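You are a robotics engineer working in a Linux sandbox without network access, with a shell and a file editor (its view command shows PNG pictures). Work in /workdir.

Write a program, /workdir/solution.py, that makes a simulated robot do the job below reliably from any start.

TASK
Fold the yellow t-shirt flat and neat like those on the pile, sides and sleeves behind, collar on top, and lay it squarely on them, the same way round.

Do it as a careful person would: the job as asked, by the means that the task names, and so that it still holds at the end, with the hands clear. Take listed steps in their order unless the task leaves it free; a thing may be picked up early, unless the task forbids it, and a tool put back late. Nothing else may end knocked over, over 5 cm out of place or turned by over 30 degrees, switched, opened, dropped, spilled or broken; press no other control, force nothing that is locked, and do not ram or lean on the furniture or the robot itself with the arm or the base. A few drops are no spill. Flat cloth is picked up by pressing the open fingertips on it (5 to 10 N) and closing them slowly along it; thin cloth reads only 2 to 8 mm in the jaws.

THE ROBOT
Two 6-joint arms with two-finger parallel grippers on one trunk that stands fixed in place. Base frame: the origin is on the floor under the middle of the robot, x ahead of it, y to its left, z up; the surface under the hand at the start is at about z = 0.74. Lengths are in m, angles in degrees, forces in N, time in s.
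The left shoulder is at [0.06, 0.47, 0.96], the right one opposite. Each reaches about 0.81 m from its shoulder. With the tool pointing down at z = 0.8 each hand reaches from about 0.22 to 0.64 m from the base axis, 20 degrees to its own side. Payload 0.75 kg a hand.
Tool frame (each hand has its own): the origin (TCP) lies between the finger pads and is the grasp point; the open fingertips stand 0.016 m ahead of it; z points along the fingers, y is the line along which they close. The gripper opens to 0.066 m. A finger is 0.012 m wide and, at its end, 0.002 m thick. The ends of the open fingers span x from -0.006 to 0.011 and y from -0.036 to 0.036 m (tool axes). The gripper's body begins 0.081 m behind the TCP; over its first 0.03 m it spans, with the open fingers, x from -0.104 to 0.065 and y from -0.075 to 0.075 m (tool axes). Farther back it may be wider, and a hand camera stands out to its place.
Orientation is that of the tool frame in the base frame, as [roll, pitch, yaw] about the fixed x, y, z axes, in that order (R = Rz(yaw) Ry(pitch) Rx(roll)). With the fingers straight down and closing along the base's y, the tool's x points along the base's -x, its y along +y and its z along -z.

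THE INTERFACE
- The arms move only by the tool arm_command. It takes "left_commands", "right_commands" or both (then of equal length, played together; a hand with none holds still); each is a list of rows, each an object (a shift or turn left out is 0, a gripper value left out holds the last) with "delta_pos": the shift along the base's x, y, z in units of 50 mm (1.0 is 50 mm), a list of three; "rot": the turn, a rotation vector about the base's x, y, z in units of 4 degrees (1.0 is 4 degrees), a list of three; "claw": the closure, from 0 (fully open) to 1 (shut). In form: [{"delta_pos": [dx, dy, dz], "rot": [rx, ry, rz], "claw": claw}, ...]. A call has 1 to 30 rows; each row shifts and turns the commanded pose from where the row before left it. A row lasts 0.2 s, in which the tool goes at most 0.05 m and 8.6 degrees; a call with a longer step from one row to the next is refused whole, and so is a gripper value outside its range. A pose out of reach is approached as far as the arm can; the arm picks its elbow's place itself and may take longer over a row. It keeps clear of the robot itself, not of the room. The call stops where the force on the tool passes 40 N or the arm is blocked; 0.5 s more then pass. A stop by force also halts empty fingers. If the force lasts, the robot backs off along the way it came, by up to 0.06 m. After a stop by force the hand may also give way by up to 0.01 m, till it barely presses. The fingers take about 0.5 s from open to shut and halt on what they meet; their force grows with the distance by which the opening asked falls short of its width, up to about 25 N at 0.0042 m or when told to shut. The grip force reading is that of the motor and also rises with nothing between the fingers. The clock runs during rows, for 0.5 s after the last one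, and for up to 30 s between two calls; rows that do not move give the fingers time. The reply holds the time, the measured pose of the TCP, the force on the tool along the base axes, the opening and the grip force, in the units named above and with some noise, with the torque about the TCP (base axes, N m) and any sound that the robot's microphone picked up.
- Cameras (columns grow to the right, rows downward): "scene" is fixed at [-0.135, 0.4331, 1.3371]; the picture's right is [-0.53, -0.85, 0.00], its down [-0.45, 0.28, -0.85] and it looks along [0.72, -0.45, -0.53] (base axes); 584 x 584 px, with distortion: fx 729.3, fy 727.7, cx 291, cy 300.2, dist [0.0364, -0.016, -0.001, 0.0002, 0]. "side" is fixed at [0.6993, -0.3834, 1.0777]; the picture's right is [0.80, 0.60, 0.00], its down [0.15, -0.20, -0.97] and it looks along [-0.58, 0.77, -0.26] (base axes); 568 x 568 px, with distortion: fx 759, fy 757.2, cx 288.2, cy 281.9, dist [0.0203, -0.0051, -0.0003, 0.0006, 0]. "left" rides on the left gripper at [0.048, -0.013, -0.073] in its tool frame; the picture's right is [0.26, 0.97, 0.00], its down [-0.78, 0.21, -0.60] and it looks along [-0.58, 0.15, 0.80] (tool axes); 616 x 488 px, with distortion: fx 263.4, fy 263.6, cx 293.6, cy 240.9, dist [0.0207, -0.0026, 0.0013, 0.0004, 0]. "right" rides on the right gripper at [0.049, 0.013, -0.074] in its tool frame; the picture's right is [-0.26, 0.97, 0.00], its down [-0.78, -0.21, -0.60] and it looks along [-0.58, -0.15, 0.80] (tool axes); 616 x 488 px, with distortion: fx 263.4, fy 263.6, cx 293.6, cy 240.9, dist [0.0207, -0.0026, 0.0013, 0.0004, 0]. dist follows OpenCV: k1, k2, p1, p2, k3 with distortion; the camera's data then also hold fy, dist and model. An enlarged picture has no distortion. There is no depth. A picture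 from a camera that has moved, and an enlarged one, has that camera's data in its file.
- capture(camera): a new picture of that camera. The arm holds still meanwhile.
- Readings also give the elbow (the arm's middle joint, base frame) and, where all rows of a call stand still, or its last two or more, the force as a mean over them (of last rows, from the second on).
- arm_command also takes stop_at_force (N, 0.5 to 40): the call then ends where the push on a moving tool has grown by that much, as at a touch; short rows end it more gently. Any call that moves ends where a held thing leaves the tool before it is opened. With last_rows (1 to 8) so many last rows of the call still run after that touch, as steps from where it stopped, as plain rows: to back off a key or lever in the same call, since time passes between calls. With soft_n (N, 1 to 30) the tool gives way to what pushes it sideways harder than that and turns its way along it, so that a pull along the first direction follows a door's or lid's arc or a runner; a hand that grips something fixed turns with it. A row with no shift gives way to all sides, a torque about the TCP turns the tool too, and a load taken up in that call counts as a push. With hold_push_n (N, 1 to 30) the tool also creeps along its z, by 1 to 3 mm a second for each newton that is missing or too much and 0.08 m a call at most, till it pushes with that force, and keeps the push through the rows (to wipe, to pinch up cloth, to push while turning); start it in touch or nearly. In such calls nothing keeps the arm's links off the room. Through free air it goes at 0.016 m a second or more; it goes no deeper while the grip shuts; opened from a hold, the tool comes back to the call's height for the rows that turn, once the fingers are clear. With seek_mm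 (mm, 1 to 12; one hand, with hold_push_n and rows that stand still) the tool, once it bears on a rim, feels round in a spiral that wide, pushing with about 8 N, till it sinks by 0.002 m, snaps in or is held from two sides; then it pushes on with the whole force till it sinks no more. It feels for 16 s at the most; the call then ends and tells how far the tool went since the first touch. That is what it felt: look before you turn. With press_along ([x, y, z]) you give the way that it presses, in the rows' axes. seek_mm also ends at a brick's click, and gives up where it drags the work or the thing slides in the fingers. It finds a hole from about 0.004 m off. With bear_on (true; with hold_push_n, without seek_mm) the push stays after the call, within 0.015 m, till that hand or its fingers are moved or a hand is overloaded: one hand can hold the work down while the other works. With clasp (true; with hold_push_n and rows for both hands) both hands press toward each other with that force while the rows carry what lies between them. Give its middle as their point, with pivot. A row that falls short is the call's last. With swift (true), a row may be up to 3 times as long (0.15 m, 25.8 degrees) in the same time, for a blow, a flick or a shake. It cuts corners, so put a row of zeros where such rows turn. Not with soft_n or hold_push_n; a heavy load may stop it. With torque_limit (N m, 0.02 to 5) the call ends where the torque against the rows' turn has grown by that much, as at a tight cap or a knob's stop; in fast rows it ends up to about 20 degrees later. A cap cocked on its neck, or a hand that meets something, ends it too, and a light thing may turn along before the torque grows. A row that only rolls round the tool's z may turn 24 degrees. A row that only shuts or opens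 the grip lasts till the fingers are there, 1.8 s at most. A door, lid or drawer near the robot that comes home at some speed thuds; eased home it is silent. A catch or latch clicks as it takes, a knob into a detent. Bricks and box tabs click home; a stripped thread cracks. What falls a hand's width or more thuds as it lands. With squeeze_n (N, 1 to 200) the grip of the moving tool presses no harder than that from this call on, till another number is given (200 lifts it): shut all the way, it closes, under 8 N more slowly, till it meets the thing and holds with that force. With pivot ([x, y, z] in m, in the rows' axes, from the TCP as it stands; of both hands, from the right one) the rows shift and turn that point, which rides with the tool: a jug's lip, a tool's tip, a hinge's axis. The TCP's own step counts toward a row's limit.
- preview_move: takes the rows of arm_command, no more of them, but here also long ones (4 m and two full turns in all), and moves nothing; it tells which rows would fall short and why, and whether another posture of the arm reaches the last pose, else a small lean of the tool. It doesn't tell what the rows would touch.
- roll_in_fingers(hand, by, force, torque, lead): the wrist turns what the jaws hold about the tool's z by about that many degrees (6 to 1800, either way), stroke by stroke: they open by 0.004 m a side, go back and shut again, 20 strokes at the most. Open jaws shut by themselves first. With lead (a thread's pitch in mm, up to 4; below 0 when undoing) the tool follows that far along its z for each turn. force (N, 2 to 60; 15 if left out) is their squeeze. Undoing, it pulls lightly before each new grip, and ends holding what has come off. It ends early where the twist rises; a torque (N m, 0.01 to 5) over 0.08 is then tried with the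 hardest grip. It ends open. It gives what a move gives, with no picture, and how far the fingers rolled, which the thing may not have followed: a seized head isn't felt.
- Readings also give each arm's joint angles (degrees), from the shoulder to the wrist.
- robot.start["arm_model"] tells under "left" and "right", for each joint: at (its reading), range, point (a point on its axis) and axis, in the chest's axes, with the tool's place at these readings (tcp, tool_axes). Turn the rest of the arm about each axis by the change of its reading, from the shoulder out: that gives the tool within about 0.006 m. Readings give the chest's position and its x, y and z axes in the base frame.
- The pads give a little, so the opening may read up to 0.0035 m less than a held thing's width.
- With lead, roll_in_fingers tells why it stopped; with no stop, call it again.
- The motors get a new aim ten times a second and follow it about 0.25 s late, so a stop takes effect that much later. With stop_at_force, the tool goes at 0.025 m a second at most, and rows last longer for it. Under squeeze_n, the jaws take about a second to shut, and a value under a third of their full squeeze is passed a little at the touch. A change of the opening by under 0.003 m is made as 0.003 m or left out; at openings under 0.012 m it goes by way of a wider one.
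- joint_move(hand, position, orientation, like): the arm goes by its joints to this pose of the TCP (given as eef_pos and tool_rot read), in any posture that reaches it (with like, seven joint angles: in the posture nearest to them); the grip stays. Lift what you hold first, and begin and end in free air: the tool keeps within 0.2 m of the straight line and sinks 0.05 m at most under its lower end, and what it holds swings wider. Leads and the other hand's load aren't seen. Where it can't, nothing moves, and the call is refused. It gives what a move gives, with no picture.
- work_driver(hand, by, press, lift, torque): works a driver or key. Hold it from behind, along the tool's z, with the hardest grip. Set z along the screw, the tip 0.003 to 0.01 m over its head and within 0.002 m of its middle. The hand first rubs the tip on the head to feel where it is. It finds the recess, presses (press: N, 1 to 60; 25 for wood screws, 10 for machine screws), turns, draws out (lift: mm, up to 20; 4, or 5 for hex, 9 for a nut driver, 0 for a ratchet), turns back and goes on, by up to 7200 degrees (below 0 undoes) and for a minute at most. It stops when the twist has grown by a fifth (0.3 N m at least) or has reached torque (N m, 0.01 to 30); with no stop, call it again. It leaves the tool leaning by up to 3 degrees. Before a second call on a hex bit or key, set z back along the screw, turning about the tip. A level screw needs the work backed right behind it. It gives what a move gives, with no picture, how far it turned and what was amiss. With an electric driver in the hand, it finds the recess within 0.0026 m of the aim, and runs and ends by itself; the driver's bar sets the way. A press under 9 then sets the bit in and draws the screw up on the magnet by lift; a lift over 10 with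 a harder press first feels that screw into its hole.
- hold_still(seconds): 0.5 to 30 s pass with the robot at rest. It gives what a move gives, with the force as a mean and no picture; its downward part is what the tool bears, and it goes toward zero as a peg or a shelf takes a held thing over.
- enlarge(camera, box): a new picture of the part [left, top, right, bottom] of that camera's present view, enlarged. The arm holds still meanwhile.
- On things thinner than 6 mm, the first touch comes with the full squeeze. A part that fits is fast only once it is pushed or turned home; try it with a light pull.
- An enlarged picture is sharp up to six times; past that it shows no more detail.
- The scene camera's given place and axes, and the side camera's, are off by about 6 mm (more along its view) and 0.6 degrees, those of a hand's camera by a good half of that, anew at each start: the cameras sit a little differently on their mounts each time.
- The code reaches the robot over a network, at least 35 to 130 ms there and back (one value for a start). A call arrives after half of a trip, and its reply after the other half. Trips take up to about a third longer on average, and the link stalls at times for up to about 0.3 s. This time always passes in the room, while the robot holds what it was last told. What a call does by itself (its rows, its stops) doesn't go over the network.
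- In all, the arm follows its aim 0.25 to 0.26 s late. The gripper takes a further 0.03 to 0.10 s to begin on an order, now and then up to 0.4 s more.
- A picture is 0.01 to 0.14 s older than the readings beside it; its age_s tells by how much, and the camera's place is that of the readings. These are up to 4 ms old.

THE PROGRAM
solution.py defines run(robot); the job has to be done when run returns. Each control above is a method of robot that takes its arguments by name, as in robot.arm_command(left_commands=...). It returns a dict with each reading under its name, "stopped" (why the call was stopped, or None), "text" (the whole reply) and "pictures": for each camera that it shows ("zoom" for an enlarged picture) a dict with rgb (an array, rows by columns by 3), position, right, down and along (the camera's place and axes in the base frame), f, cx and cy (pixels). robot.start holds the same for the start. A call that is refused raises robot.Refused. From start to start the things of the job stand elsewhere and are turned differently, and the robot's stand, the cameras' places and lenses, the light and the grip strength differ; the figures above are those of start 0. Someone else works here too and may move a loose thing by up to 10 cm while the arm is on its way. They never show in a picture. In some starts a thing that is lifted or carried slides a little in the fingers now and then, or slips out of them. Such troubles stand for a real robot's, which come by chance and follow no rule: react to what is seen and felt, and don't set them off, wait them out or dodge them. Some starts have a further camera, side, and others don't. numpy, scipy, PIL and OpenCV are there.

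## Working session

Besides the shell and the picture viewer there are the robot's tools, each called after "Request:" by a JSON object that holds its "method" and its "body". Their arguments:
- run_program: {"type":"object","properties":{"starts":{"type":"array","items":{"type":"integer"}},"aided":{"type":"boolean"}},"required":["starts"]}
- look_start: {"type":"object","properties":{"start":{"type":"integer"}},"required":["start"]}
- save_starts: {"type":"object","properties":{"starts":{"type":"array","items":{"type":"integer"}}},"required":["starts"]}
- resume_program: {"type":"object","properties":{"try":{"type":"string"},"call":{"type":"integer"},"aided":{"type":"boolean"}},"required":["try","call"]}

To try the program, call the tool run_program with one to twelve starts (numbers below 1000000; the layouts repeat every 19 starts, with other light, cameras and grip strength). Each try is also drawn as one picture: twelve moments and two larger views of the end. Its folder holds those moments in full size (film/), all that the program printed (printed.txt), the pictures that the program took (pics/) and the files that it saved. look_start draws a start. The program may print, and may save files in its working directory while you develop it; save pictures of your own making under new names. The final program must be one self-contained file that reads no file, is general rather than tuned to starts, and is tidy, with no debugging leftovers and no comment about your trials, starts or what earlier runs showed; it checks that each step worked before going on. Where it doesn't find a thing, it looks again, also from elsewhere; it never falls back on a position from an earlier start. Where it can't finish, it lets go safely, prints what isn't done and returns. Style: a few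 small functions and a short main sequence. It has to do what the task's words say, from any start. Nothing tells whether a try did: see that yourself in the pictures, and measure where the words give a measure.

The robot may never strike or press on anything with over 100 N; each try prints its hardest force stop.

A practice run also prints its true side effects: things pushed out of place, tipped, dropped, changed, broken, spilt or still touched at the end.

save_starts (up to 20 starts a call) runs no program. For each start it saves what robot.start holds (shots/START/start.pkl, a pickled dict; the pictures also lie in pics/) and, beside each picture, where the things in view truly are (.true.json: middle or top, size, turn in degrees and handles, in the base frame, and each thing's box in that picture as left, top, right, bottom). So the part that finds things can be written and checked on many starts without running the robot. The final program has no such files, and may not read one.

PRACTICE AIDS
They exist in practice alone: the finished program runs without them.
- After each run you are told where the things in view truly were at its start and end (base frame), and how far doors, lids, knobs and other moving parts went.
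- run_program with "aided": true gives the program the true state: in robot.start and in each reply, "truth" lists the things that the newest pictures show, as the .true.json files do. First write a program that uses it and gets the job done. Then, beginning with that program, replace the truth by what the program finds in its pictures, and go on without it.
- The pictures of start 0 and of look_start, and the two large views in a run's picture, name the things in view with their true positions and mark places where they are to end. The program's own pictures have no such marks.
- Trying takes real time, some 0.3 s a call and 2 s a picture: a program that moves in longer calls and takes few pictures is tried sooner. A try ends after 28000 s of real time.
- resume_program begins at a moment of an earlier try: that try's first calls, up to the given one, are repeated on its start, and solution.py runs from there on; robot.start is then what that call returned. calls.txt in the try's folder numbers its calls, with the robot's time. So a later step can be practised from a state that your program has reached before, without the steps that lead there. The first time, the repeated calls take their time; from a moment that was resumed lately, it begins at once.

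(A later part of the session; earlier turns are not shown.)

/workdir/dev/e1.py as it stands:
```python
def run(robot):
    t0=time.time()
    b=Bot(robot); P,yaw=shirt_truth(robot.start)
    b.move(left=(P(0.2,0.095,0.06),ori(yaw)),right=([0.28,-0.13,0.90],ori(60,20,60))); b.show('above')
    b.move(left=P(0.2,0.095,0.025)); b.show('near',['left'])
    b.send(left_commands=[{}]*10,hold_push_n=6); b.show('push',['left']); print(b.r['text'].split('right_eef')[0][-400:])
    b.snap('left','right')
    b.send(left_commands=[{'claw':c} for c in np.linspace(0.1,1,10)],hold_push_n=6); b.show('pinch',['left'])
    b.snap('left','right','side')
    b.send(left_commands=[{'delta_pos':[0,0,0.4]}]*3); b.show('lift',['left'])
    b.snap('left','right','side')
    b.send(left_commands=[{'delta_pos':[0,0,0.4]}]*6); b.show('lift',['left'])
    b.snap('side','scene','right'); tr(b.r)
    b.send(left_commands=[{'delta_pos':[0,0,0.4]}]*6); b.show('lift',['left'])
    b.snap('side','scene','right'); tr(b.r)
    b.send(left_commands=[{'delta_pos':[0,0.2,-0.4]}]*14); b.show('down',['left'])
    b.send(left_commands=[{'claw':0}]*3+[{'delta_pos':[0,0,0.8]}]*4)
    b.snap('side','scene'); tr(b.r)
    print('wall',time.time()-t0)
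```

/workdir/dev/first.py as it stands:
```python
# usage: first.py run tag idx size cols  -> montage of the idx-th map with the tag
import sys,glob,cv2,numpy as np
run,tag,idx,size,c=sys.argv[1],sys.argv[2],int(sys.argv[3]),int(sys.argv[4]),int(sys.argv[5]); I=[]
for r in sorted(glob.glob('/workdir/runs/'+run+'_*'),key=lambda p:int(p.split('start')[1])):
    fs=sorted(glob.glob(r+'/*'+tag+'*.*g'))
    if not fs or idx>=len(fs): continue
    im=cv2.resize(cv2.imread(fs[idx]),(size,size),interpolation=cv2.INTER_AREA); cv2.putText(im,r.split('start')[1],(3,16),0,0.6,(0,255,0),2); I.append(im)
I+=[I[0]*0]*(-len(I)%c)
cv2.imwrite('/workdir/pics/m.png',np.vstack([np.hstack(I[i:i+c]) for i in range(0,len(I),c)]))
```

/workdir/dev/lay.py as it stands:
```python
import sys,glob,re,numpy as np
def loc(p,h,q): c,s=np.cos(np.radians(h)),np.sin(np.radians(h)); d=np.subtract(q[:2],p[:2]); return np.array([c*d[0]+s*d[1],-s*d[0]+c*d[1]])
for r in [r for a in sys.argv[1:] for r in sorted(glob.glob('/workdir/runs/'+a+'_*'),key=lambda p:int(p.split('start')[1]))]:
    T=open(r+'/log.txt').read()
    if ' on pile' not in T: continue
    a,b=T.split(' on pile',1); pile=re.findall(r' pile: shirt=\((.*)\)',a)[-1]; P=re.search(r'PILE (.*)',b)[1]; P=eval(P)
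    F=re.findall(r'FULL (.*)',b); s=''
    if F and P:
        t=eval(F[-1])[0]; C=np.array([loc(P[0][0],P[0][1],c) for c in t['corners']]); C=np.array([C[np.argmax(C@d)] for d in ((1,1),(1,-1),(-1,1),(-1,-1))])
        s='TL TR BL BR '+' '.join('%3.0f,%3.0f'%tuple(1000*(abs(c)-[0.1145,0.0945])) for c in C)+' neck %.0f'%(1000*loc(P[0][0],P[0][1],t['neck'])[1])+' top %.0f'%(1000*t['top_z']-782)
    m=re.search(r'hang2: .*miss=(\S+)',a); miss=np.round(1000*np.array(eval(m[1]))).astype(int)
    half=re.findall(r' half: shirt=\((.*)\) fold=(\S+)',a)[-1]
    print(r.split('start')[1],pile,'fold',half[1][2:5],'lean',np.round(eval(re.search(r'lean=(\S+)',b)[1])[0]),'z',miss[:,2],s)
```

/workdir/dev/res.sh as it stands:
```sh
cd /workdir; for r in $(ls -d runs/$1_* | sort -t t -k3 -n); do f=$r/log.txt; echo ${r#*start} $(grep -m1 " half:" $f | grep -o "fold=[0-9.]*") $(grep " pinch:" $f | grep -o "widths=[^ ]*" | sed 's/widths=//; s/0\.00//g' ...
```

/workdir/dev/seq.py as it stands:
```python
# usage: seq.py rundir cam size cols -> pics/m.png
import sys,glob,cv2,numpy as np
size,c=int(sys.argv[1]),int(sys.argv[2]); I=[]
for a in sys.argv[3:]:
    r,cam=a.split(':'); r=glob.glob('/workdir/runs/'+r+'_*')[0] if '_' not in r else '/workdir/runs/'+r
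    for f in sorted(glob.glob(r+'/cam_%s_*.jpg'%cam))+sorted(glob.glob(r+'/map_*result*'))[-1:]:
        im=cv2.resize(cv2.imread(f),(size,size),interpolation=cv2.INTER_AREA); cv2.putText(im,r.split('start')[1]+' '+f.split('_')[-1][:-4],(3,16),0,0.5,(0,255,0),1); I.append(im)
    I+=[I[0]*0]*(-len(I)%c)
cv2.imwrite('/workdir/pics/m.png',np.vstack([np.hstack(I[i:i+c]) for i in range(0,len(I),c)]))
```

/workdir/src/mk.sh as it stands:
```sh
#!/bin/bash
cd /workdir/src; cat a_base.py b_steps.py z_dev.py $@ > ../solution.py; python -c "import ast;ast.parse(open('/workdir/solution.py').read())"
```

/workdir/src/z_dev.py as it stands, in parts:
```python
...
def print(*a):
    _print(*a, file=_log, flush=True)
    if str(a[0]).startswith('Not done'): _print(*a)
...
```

View /workdir/pics/m2.png

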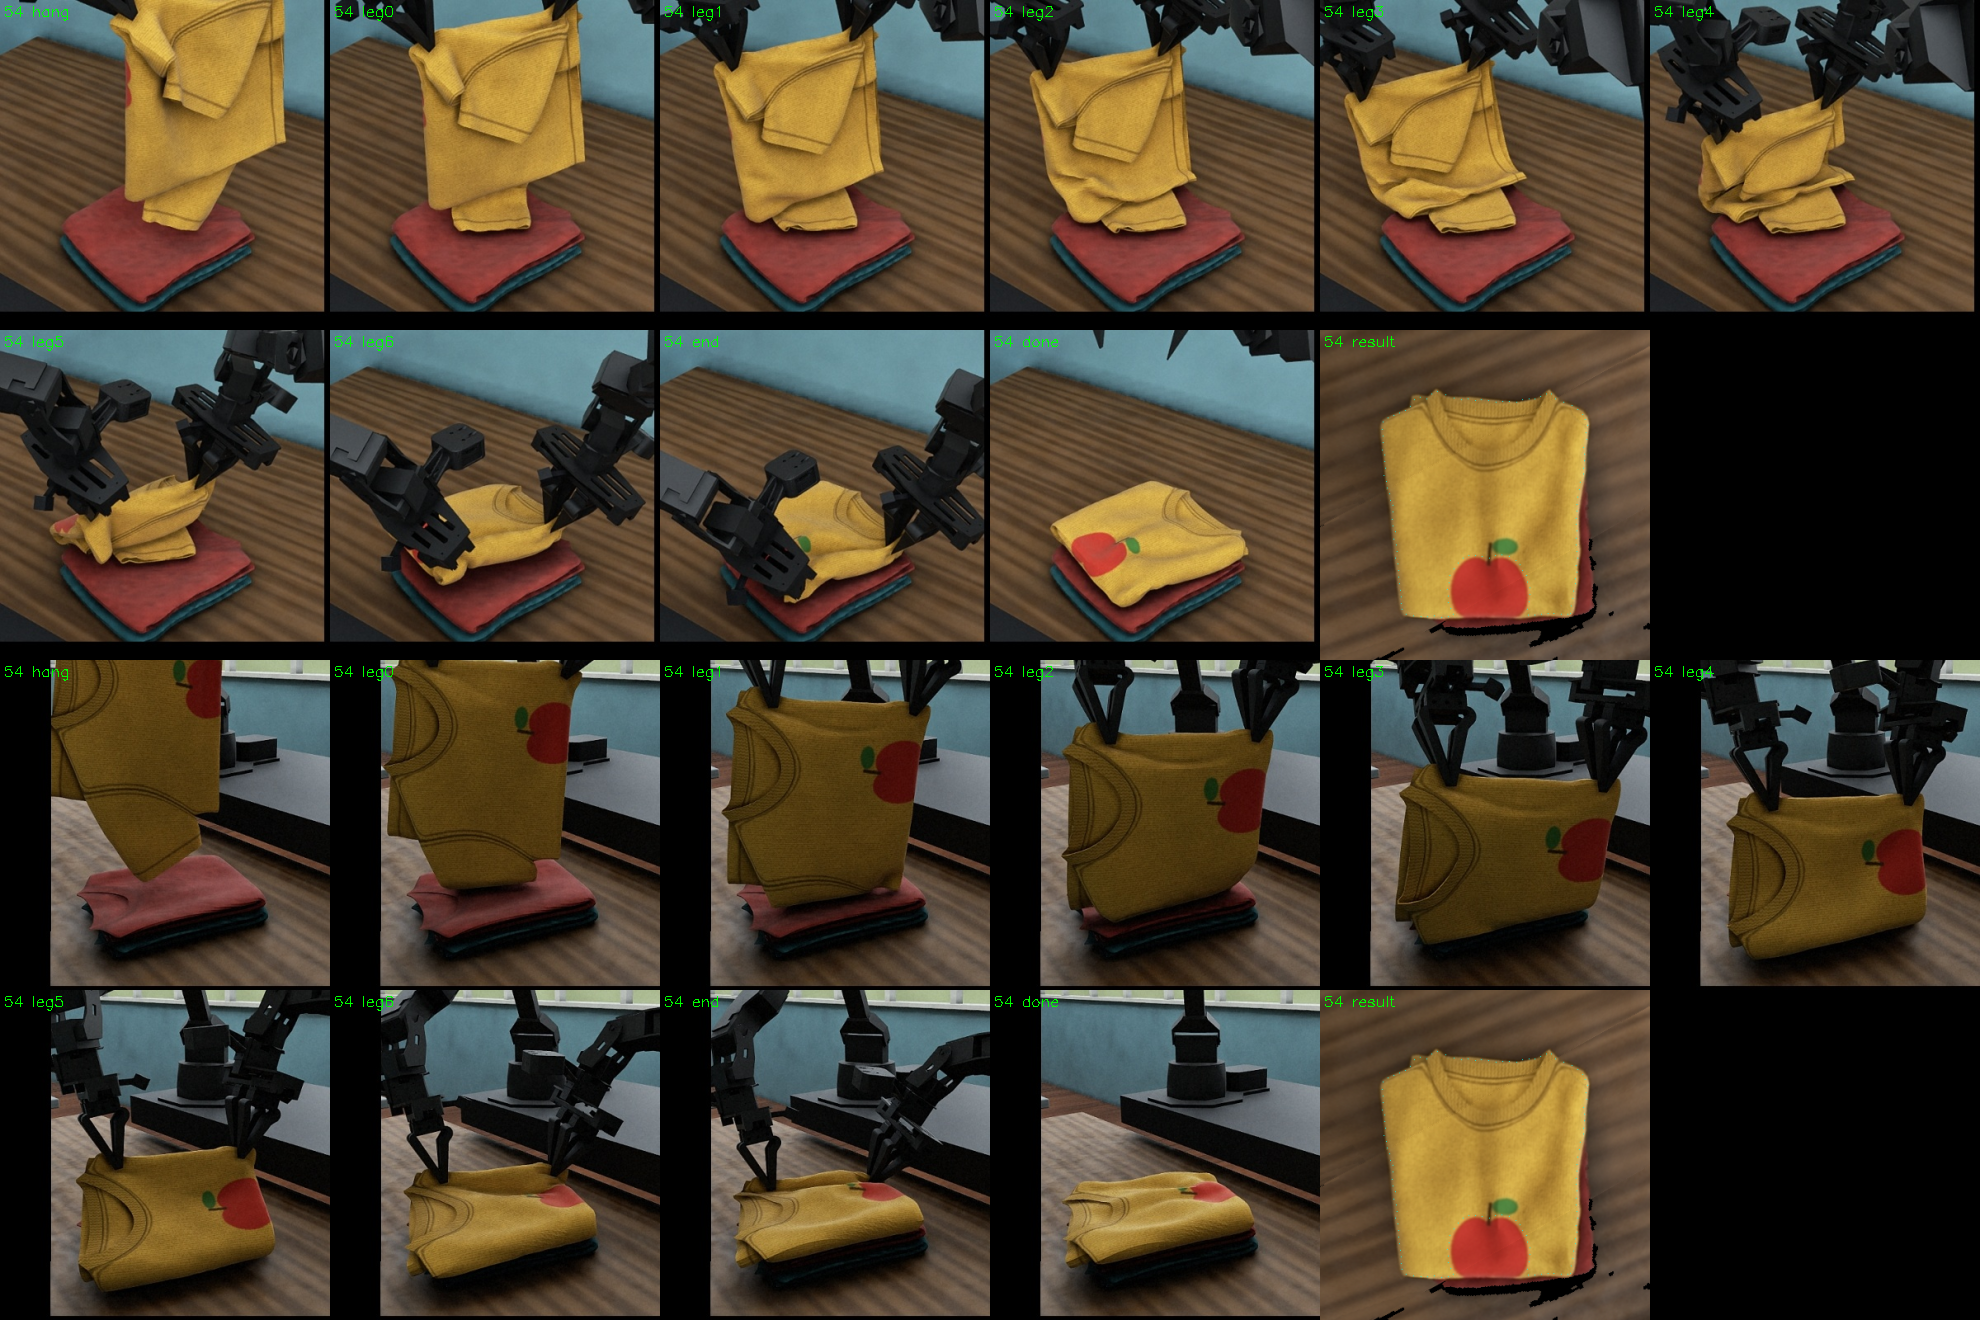

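View /workdir/pics/m.png

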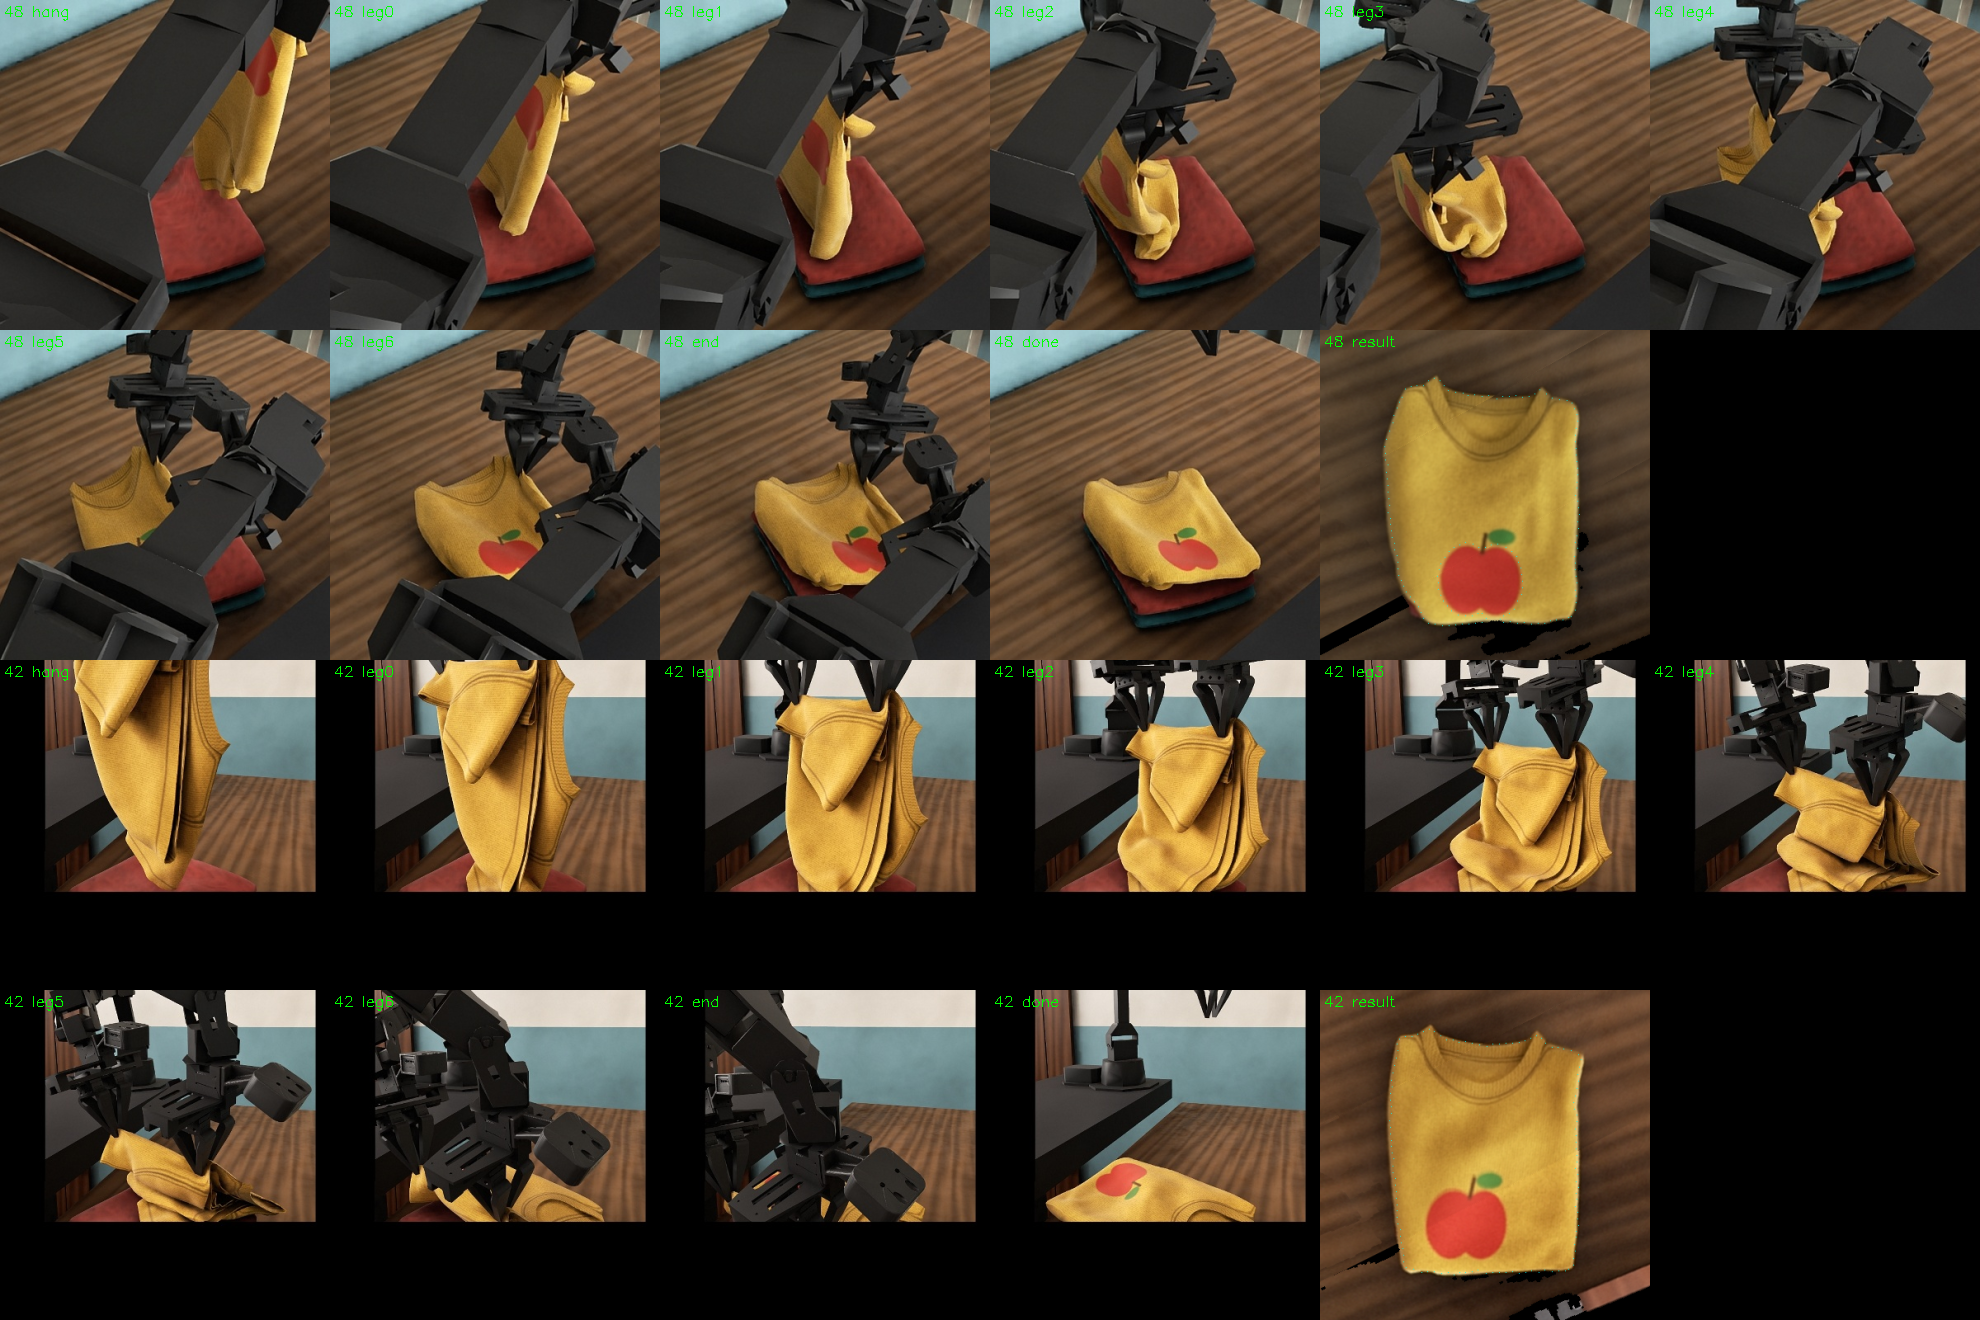

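```bash
cd /workdir; cat > src/v2.py <<'E'
SNAP=()
def variants(n):
    return dict(force=8, snap=1, off=(0.006,0.0,0), path=[[(-0.08,0.35)], [(-0.075,0.335),(-0.02,0.278),(0.04,0.25)], [(0.10,0.22)], [(0.16,0.188)], [(0.06,0.135,10,0)], [(-0.045,0.055,15,0)], [(-0.075,0.02,15,0)]])
E
bash src/mk.sh res.py e1.py v2.py
```

```text
(no output)
```

Request:
{"method": "resume_program", "body": {"try": "032_start42", "call": 140, "aided": true}}

```text
start 42: the program ran to its end; ended at 193 s after 48 calls; force stops 0; side effects: vt pile was pushed out of place; picture: runs/036_start42/film.png
truly, at the start (base frame, m): yellow t-shirt middle [0.452, 0.077, 0.742], its own corners (two of the hem, then the upper outer ends) [[0.234, 0.26, 0.742], [0.209, -0.072, 0.742], [0.548, -0.184, 0.743], [0.585, 0.32, 0.743]], the middle of its top edge [0.654, 0.061, 0.742], 100% lying open; folded red t-shirt middle [0.516, -0.344, 0.771], turned -63.0 degrees; folded teal t-shirt middle [0.512, -0.345, 0.75], turned -66.0 degrees
truly, at the end (base frame, m): yellow t-shirt middle [0.357, -0.12, 0.793], its own corners (two of the hem, then the upper outer ends) [[0.449, -0.127, 0.784], [0.416, -0.188, 0.783], [0.397, -0.1, 0.792], [0.396, -0.172, 0.783]], the middle of its top edge [0.465, -0.166, 0.783], 31% lying open; folded red t-shirt middle [0.371, -0.126, 0.771], turned -113.0 degrees; folded teal t-shirt middle [0.371, -0.131, 0.75], turned -113.0 degrees
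```

Request:
{"method": "resume_program", "body": {"try": "032_start48", "call": 104, "aided": true}}

```text
start 48: the program ran to its end; ended at 134 s after 48 calls; force stops 0; side effects: vt pile was pushed out of place; picture: runs/037_start48/film.png
truly, at the start (base frame, m): yellow t-shirt middle [0.424, 0.115, 0.742], its own corners (two of the hem, then the upper outer ends) [[0.181, 0.265, 0.742], [0.205, -0.067, 0.742], [0.557, -0.128, 0.743], [0.521, 0.375, 0.743]], the middle of its top edge [0.626, 0.13, 0.742], 100% lying open; folded red t-shirt middle [0.33, -0.399, 0.771], turned -86.0 degrees; folded teal t-shirt middle [0.331, -0.394, 0.75], turned -89.0 degrees
truly, at the end (base frame, m): yellow t-shirt middle [0.369, -0.116, 0.795], its own corners (two of the hem, then the upper outer ends) [[0.453, -0.14, 0.783], [0.431, -0.19, 0.791], [0.397, -0.078, 0.791], [0.408, -0.164, 0.783]], the middle of its top edge [0.472, -0.162, 0.783], 29% lying open; folded red t-shirt middle [0.376, -0.121, 0.771], turned -112.0 degrees; folded teal t-shirt middle [0.372, -0.122, 0.75], turned -112.0 degrees
```

Request:
{"method": "resume_program", "body": {"try": "032_start54", "call": 120, "aided": true}}

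```text
start 54: the program ran to its end; ended at 157 s after 48 calls; force stops 0; side effects: vt pile was pushed out of place; picture: runs/038_start54/film.png
truly, at the start (base frame, m): yellow t-shirt middle [0.464, -0.076, 0.742], its own corners (two of the hem, then the upper outer ends) [[0.248, 0.11, 0.742], [0.219, -0.222, 0.742], [0.557, -0.337, 0.743], [0.6, 0.166, 0.743]], the middle of its top edge [0.666, -0.093, 0.742], 100% lying open; folded red t-shirt middle [0.445, -0.492, 0.771], turned -79.0 degrees; folded teal t-shirt middle [0.445, -0.482, 0.75], turned -81.0 degrees
truly, at the end (base frame, m): yellow t-shirt middle [0.407, -0.111, 0.793], its own corners (two of the hem, then the upper outer ends) [[0.531, -0.088, 0.764], [0.49, -0.163, 0.787], [0.451, -0.08, 0.79], [0.442, -0.149, 0.783]], the middle of its top edge [0.501, -0.158, 0.795], 28% lying open; folded red t-shirt middle [0.403, -0.121, 0.771], turned -107.0 degrees; folded teal t-shirt middle [0.401, -0.126, 0.75], turned -107.0 degrees
```

```bash
cd /workdir; python dev/lay.py 036 037 038; grep -hE " (hang|leg.|end):" runs/036_start42/log.txt; python dev/seq.py 230 9 036:scene 037:scene 038:scene 038:side
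```

```text
42 0.366 -0.128 -21.4 fold 207 lean [32. -8.] z [-14 -17] TL TR BL BR -25, 14 -25,  1   6,-13  -1,  4 neck -0 top 33
48 0.374 -0.117 -21.1 fold 213 lean [31. -6.] z [-14 -19] TL TR BL BR -21,  8 -19, -6  -4,-18  -6,-10 neck -2 top 37
54 0.401 -0.122 -17.2 fold 217 lean [ 35. -12.] z [-15 -22] TL TR BL BR   6,  5 -27,  0 -23,  3 -10,-26 neck -7 top 36
#1 t167 hang: at=[[-0.0783,0.3363],[-0.0764,0.333]]
#6 t169 leg0: at=[[0.0417,0.2401],[0.0349,0.2385]]
#11 t171 leg1: at=[[0.1006,0.1989],[0.0931,0.2065]]
#16 t173 leg2: at=[[0.1619,0.1712],[0.1542,0.1722]]
#21 t175 leg3: at=[[0.0624,0.1257],[0.0579,0.1127]]
#26 t178 leg4: at=[[-0.0405,0.0438],[-0.0515,0.0377]]
#31 t180 end: at=[[-0.0735,0.0178],[-0.0735,0.0174]]
```

View /workdir/pics/m.png

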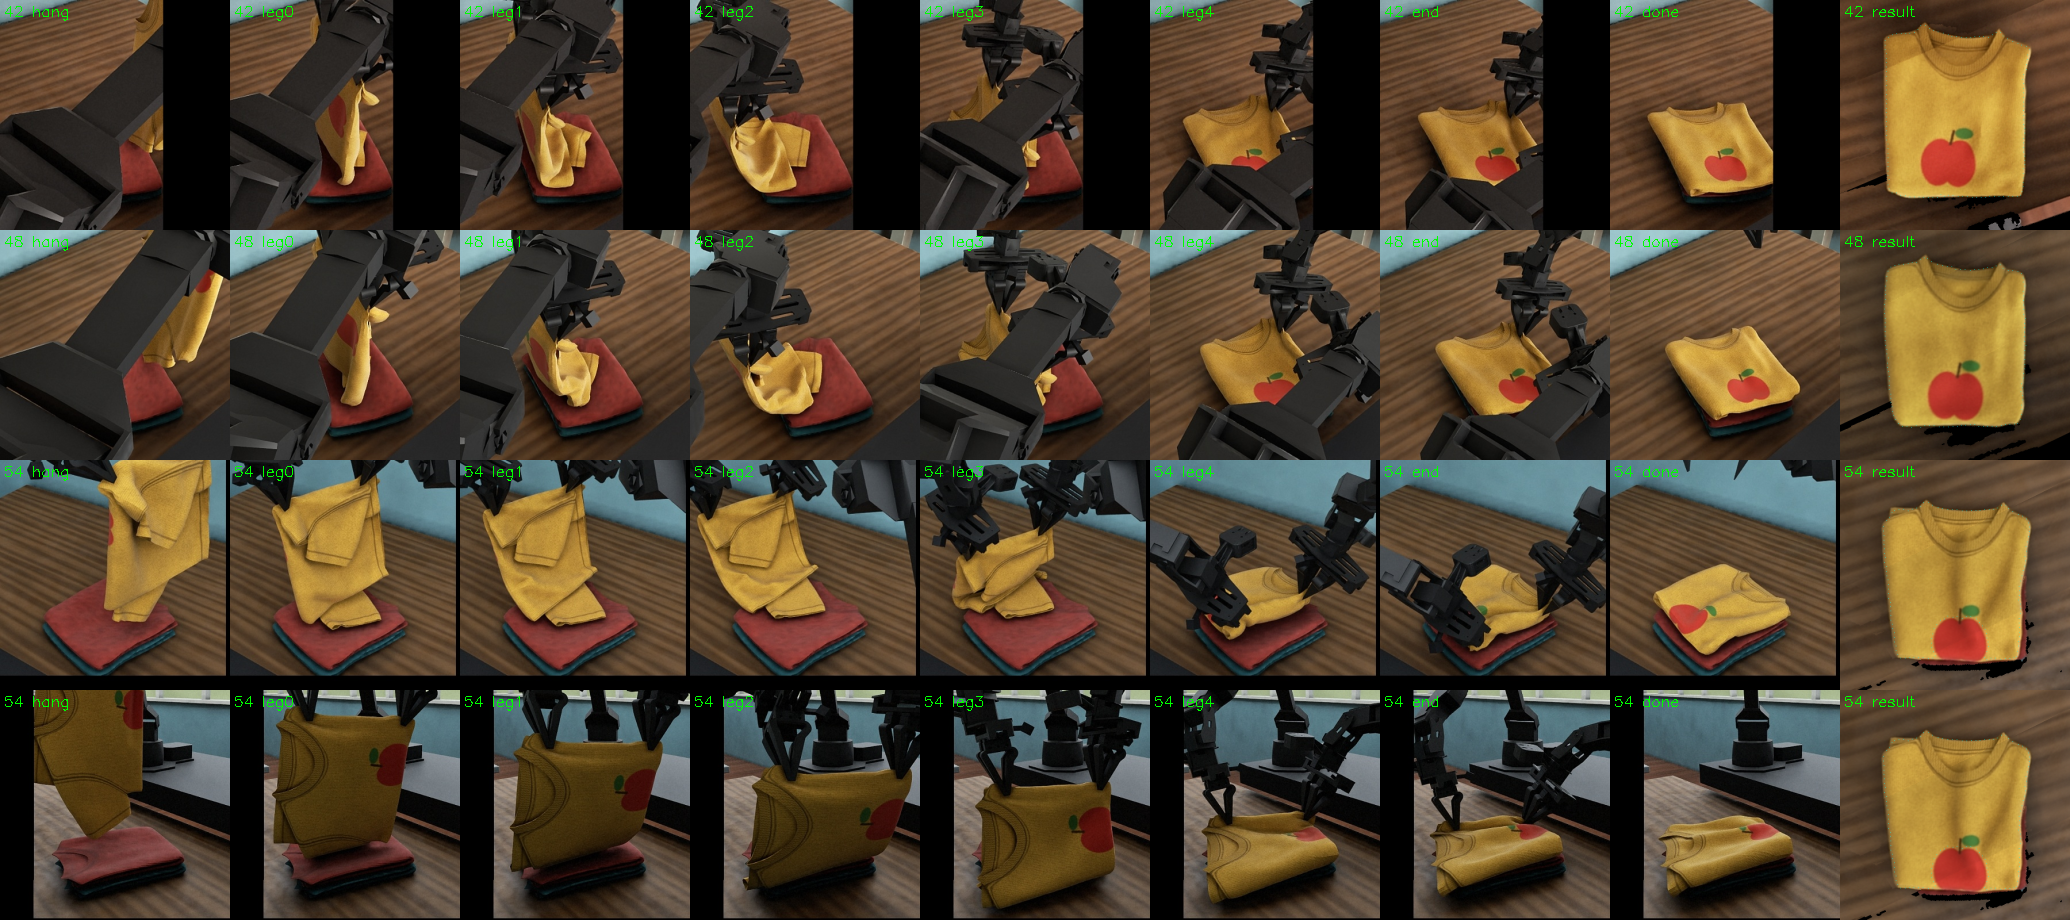

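```bash
cd /workdir; cat > dev/hem.py <<'E'
import sys,glob,re,numpy as np
def loc(p,h,q): c,s=np.cos(h),np.sin(h); d=np.subtract(q[:2],p[:2]); return np.array([c*d[0]+s*d[1],-s*d[0]+c*d[1]])
for r in [r for a in sys.argv[1:] for r in sorted(glob.glob('/workdir/runs/'+a+'_*'),key=lambda p:int(p.split('start')[1]))]:
    T=open(r+'/log.txt').read(); out=[]
    M=re.findall(r' half: shirt=\((.*)\) fold=(\S+).*\n   TRUE (\S+) gap \S+ sl (\S+) neck (\S+)',T)
    for m in (M[0],M[-1]) if M else ():
        f=[float(x) for x in m[0].split()]; H,S,N=map(eval,m[2:]); h=np.radians(f[2])
        out.append('fold %.0f hem '%(1000*float(m[1]))+' '.join('%3.0f,%4.0f'%tuple(1000*loc(f,h,q)) for q in H)+' neck %3.0f,%3.0f'%tuple(1000*loc(f,h,N))+' sl '+' '.join('%3.0f,%4.0f'%tuple(1000*loc(f,h,q)) for q in S))
    p=re.findall(r'pinch: widths=(\S+) miss=(\S+)',T)
    o=re.search(r'open: shirt=\((.*?)\)',T)[1]
    print(r.split('start')[1],o,' | '.join(out), np.round(1000*np.array(eval(p[0][1]))[:,0]), re.search(r'hang1.*z=(\S+)',T)[1])
E
python dev/hem.py 032; python dev/first.py 032 half 0 330 4
```

```text
39 0.255 0.119 -21.1 fold 225 hem 435, 140 381,-181 neck 433,-14 sl 316,-186 342, 165 | fold 218 hem 423, 164 406,-163 neck 438, 10 sl 343,-177 325, 179 [5. 3.] [0.9827,0.9958]
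41 0.240 0.034 3.2 fold 210 hem 392, 161 409,-157 neck 437, -2 sl 332,-189 340, 177 | fold 210 hem 389, 162 405,-156 neck 436, -4 sl 335,-191 334, 175 [4. 5.] [1.0,0.9783]
42 0.216 0.090 -4.0 fold 207 hem 404, 168 397,-160 neck 438,  1 sl 329,-185 321, 177 | fold 208 hem 398, 166 392,-164 neck 431, -2 sl 322,-192 314, 179 [5. 4.] [0.999,0.9951]
44 0.213 -0.061 1.4 fold 208 hem 381, 162 406,-156 neck 433,  6 sl 339,-180 313, 172 | fold 208 hem 379, 156 401,-164 neck 432, -2 sl 337,-187 310, 166 [4. 3.] [0.9995,0.9968]
46 0.236 0.101 -2.7 fold 211 hem 405, 165 401,-161 neck 429, 11 sl 326,-178 316, 176 | fold 212 hem 400, 157 397,-170 neck 428,  0 sl 325,-189 312, 165 [5. 3.] [0.9995,0.9756]
47 0.205 -0.008 0.0 fold 213 hem 411, 166 406,-162 neck 436, -0 sl 334,-182 327, 173 | fold 211 hem 408, 164 399,-165 neck 432, -3 sl 331,-181 323, 173 [6. 4.] [0.9982,0.9967]
48 0.192 0.099 4.2 fold 212 hem 397, 177 402,-143 neck 433, -5 sl 320,-193 353, 186 | fold 214 hem 395, 179 402,-135 neck 437, -1 sl 335,-191 344, 185 [0. 6.] [1.001,0.9725]
50 0.178 -0.042 -0.6 fold 204 hem 409, 169 406,-160 neck 438,  1 sl 337,-181 329, 176 | fold 208 hem 406, 168 399,-160 neck 433, -0 sl 334,-179 321, 178 [6. 4.] [0.9996,0.9947]
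52 0.209 0.058 -3.6 fold 208 hem 401, 162 392,-163 neck 436,  3 sl 327,-182 320, 178 | fold 208 hem 396, 161 387,-167 neck 430, -1 sl 322,-186 310, 176 [2. 2.] [0.9969,0.9944]
54 0.234 -0.058 -5.3 fold 219 hem 429, 154 409,-161 neck 424, 15 sl 340,-190 298, 169 | fold 218 hem 427, 142 397,-171 neck 422,  2 sl 339,-201 299, 158 [6. 6.] [0.9823,0.9959]
56 0.236 0.082 4.0 fold 208 hem 397, 171 405,-153 neck 433,  3 sl 327,-186 317, 204 | fold 210 hem 402, 166 404,-160 neck 435, -3 sl 326,-194 312, 197 [5. 4.] [0.9998,0.9731]
57 0.218 0.133 -3.7 fold 215 hem 409, 178 418,-143 neck 429, 15 sl 319,-175 313, 183 | fold 216 hem 414, 161 416,-162 neck 431, -4 sl 320,-189 314, 167 [6. 6.] [0.9994,0.9739]
```

View /workdir/pics/m.png

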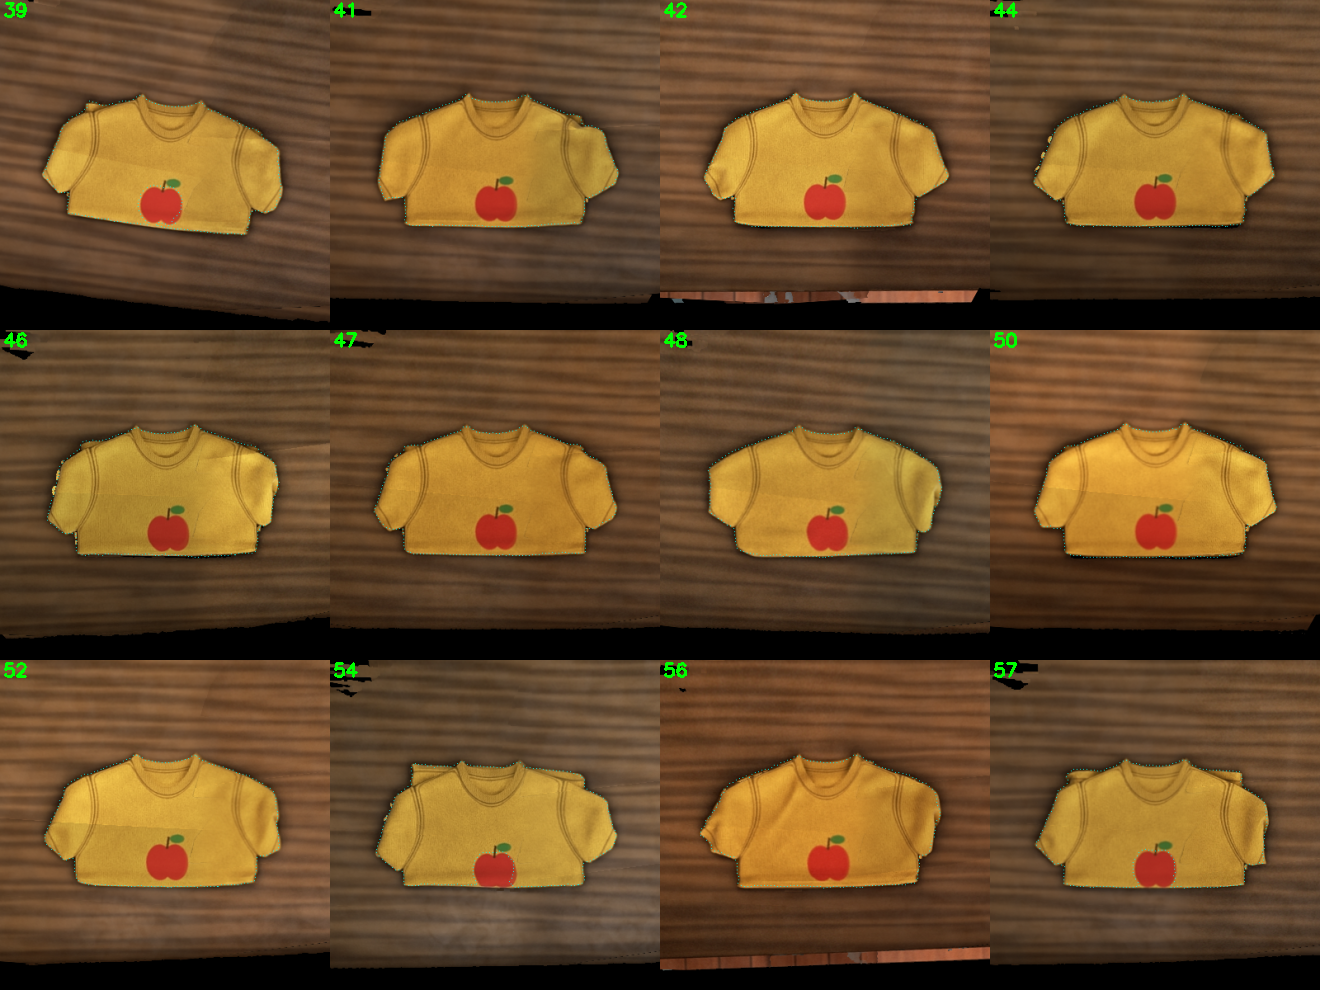

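```bash
cd /workdir; bash dev/res.sh 032 | cut -c1-60; for r in runs/032_*; do echo $r $(grep -A1 -E " result:" $r/log.txt | grep -oE "top [0-9.]+" | sed 's/top 0.//' | tr '\n' ' '); done; grep FULL runs/038_start54/log.txt; cat runs/038_start54/log.txt | grep -E "offset|result"
```

```text
39 fold=0.225 [36,66] [66,63] length=0.2298 width=0.1908 at=
41 fold=0.2095 [49,23] [47,44] [65,78] length=0.2279 width=0
42 fold=0.2066 [31,66] [7,62] length=0.2379 width=0.1914 at=
44 fold=0.2077 [3,3] [61,65] length=0.2293 width=0.2005 at=[
46 fold=0.2111 [31,59] [62,59] length=0.2245 width=0.2002 at
47 fold=0.2129 [56,48] [64,53] length=0.2313 width=0.1918 at
48 fold=0.2123 [34,29] [51,62] length=0.2401 width=0.1682 at
50 fold=0.2044 [58,53] [55,65] length=0.243 width=0.1768 at=
52 fold=0.208 [65,31] [7,61] length=0.2319 width=0.1979 at=[
54 fold=0.2187 [56,3] [7,75] length=0.2201 width=0.1899 at=[
56 fold=0.2081 [36,7] [6,76] length=0.2368 width=0.1894 at=[
57 fold=0.2148 [3,3] [53,65] length=0.2255 width=0.1899 at=[
runs/032_start39 817 811 811 811 811
runs/032_start41 817 814 814 814 815
runs/032_start42 827 822 822 822 823 824 824
runs/032_start44 823 812 812 814 816 816
runs/032_start46 822 812 812 812 819
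runs/032_start47 835 824 824 824 824
runs/032_start48 822 821 821 821 821
runs/032_start50 817 817 817 817 817
runs/032_start52 835 828 828 828 828
runs/032_start54 82 811 811 812 814
runs/032_start56 815 814 814 814 814 814 814
runs/032_start57 813 811 811 811 811 811
   FULL [{'name': 'yellow t-shirt', 'centre': [0.407, -0.111, 0.793], 'corners': [[0.459, -0.237, 0.79], [0.547, -0.061, 0.778], [0.344, -0.001, 0.796], [0.283, -0.156, 0.794]], 'top_z': 0.818, 'own_corners': [[0.531, -0.088, 0.764], [0.49, -0.163, 0.787], [0.451, -0.08, 0.79], [0.442, -0.149, 0.783]], 'lies_open': 0.28, 'neck': [0.501, -0.158, 0.795]}]
#44 t157 result: shirt=(0.414 -0.117 -20.5) length=0.2185 width=0.2032
#44 t157 offset: at=[0.0107,0.0088] turn=-3.2907 corners=[[-0.0103,-0.0081],[-0.022,0.022],[-0.0006,0.0044],[0.0111,0.0094]]
```

```bash
cd /workdir; cat > src/v2.py <<'E'
SNAP=()
def variants(n):
    return dict(force=8, snap=1, off=(0.006,0.0,0), path=[[(-0.08,0.35)], [(-0.075,0.335),(-0.02,0.278,0,0.005),(0.04,0.25,0,0.012),(0.10,0.22,0,0.018),(0.152,0.188,0,0.024)], [(0.06,0.125,10,0)], [(0.01,0.07,15,0)], [(-0.055,0.048,15,0)], [(-0.075,0.02,15,0)]])
E
bash src/mk.sh res.py e1.py v2.py
```

```text
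(no output)
```

Request:
{"method": "resume_program", "body": {"try": "032_start54", "call": 120, "aided": true}}

```text
start 54: the program ran to its end; ended at 157 s after 43 calls; force stops 0; side effects: vt pile was pushed out of place; picture: runs/039_start54/film.png
truly, at the start (base frame, m): yellow t-shirt middle [0.464, -0.076, 0.742], its own corners (two of the hem, then the upper outer ends) [[0.248, 0.11, 0.742], [0.219, -0.222, 0.742], [0.557, -0.337, 0.743], [0.6, 0.166, 0.743]], the middle of its top edge [0.666, -0.093, 0.742], 100% lying open; folded red t-shirt middle [0.445, -0.492, 0.771], turned -79.0 degrees; folded teal t-shirt middle [0.445, -0.482, 0.75], turned -81.0 degrees
truly, at the end (base frame, m): yellow t-shirt middle [0.406, -0.109, 0.793], its own corners (two of the hem, then the upper outer ends) [[0.534, -0.085, 0.772], [0.489, -0.162, 0.783], [0.451, -0.08, 0.787], [0.433, -0.14, 0.783]], the middle of its top edge [0.5, -0.157, 0.792], 29% lying open; folded red t-shirt middle [0.403, -0.121, 0.771], turned -107.0 degrees; folded teal t-shirt middle [0.401, -0.126, 0.75], turned -107.0 degrees
```

Request:
{"method": "resume_program", "body": {"try": "032_start48", "call": 104, "aided": true}}

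```text
start 48: the program ran to its end; ended at 134 s after 43 calls; force stops 0; side effects: vt pile was pushed out of place; picture: runs/040_start48/film.png
truly, at the start (base frame, m): yellow t-shirt middle [0.424, 0.115, 0.742], its own corners (two of the hem, then the upper outer ends) [[0.181, 0.265, 0.742], [0.205, -0.067, 0.742], [0.557, -0.128, 0.743], [0.521, 0.375, 0.743]], the middle of its top edge [0.626, 0.13, 0.742], 100% lying open; folded red t-shirt middle [0.33, -0.399, 0.771], turned -86.0 degrees; folded teal t-shirt middle [0.331, -0.394, 0.75], turned -89.0 degrees
truly, at the end (base frame, m): yellow t-shirt middle [0.368, -0.113, 0.794], its own corners (two of the hem, then the upper outer ends) [[0.453, -0.125, 0.783], [0.432, -0.19, 0.788], [0.396, -0.079, 0.791], [0.418, -0.149, 0.783]], the middle of its top edge [0.473, -0.161, 0.783], 30% lying open; folded red t-shirt middle [0.376, -0.121, 0.771], turned -112.0 degrees; folded teal t-shirt middle [0.372, -0.122, 0.75], turned -112.0 degrees
```

Request:
{"method": "resume_program", "body": {"try": "032_start42", "call": 140, "aided": true}}

```text
start 42: the program ran to its end; ended at 191 s after 43 calls; force stops 0; side effects: vt pile was pushed out of place; picture: runs/041_start42/film.png
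truly, at the start (base frame, m): yellow t-shirt middle [0.452, 0.077, 0.742], its own corners (two of the hem, then the upper outer ends) [[0.234, 0.26, 0.742], [0.209, -0.072, 0.742], [0.548, -0.184, 0.743], [0.585, 0.32, 0.743]], the middle of its top edge [0.654, 0.061, 0.742], 100% lying open; folded red t-shirt middle [0.516, -0.344, 0.771], turned -63.0 degrees; folded teal t-shirt middle [0.512, -0.345, 0.75], turned -66.0 degrees
truly, at the end (base frame, m): yellow t-shirt middle [0.355, -0.119, 0.793], its own corners (two of the hem, then the upper outer ends) [[0.441, -0.127, 0.784], [0.416, -0.192, 0.783], [0.394, -0.105, 0.791], [0.385, -0.166, 0.783]], the middle of its top edge [0.465, -0.168, 0.783], 31% lying open; folded red t-shirt middle [0.371, -0.126, 0.771], turned -113.0 degrees; folded teal t-shirt middle [0.371, -0.131, 0.75], turned -113.0 degrees
```

```bash
cd /workdir; python dev/lay.py 039 040 041; grep -hE " (hang|leg.|end):" runs/039_start54/log.txt; python dev/seq.py 250 8 039:scene 039:side 040:scene 041:scene 041:side
```

```text
54 0.401 -0.122 -17.2 fold 217 lean [ 35. -12.] z [-15 -22] TL TR BL BR   4,  6 -26, -0 -21, 13 -10,-27 neck -6 top 33
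48 0.374 -0.117 -21.1 fold 213 lean [31. -6.] z [-16 -18] TL TR BL BR -24, 11 -19, -7   0,-10  -7, -8 neck -1 top 31
42 0.366 -0.128 -21.4 fold 207 lean [32. -8.] z [-13 -16] TL TR BL BR -26, 12 -24,  2   7, -6   0,  4 neck -2 top 37
#1 t135 hang: at=[[-0.0809,0.3352],[-0.0772,0.3282]]
#6 t138 leg0: at=[[0.175,0.1704],[0.1498,0.1727]]
#11 t141 leg1: at=[[0.0625,0.1161],[0.0596,0.1137]]
#16 t142 leg2: at=[[0.0123,0.0596],[0.0044,0.0457]]
#21 t144 leg3: at=[[-0.0498,0.0375],[-0.0588,0.0286]]
#26 t145 end: at=[[-0.0729,0.0227],[-0.0762,0.0142]]
```

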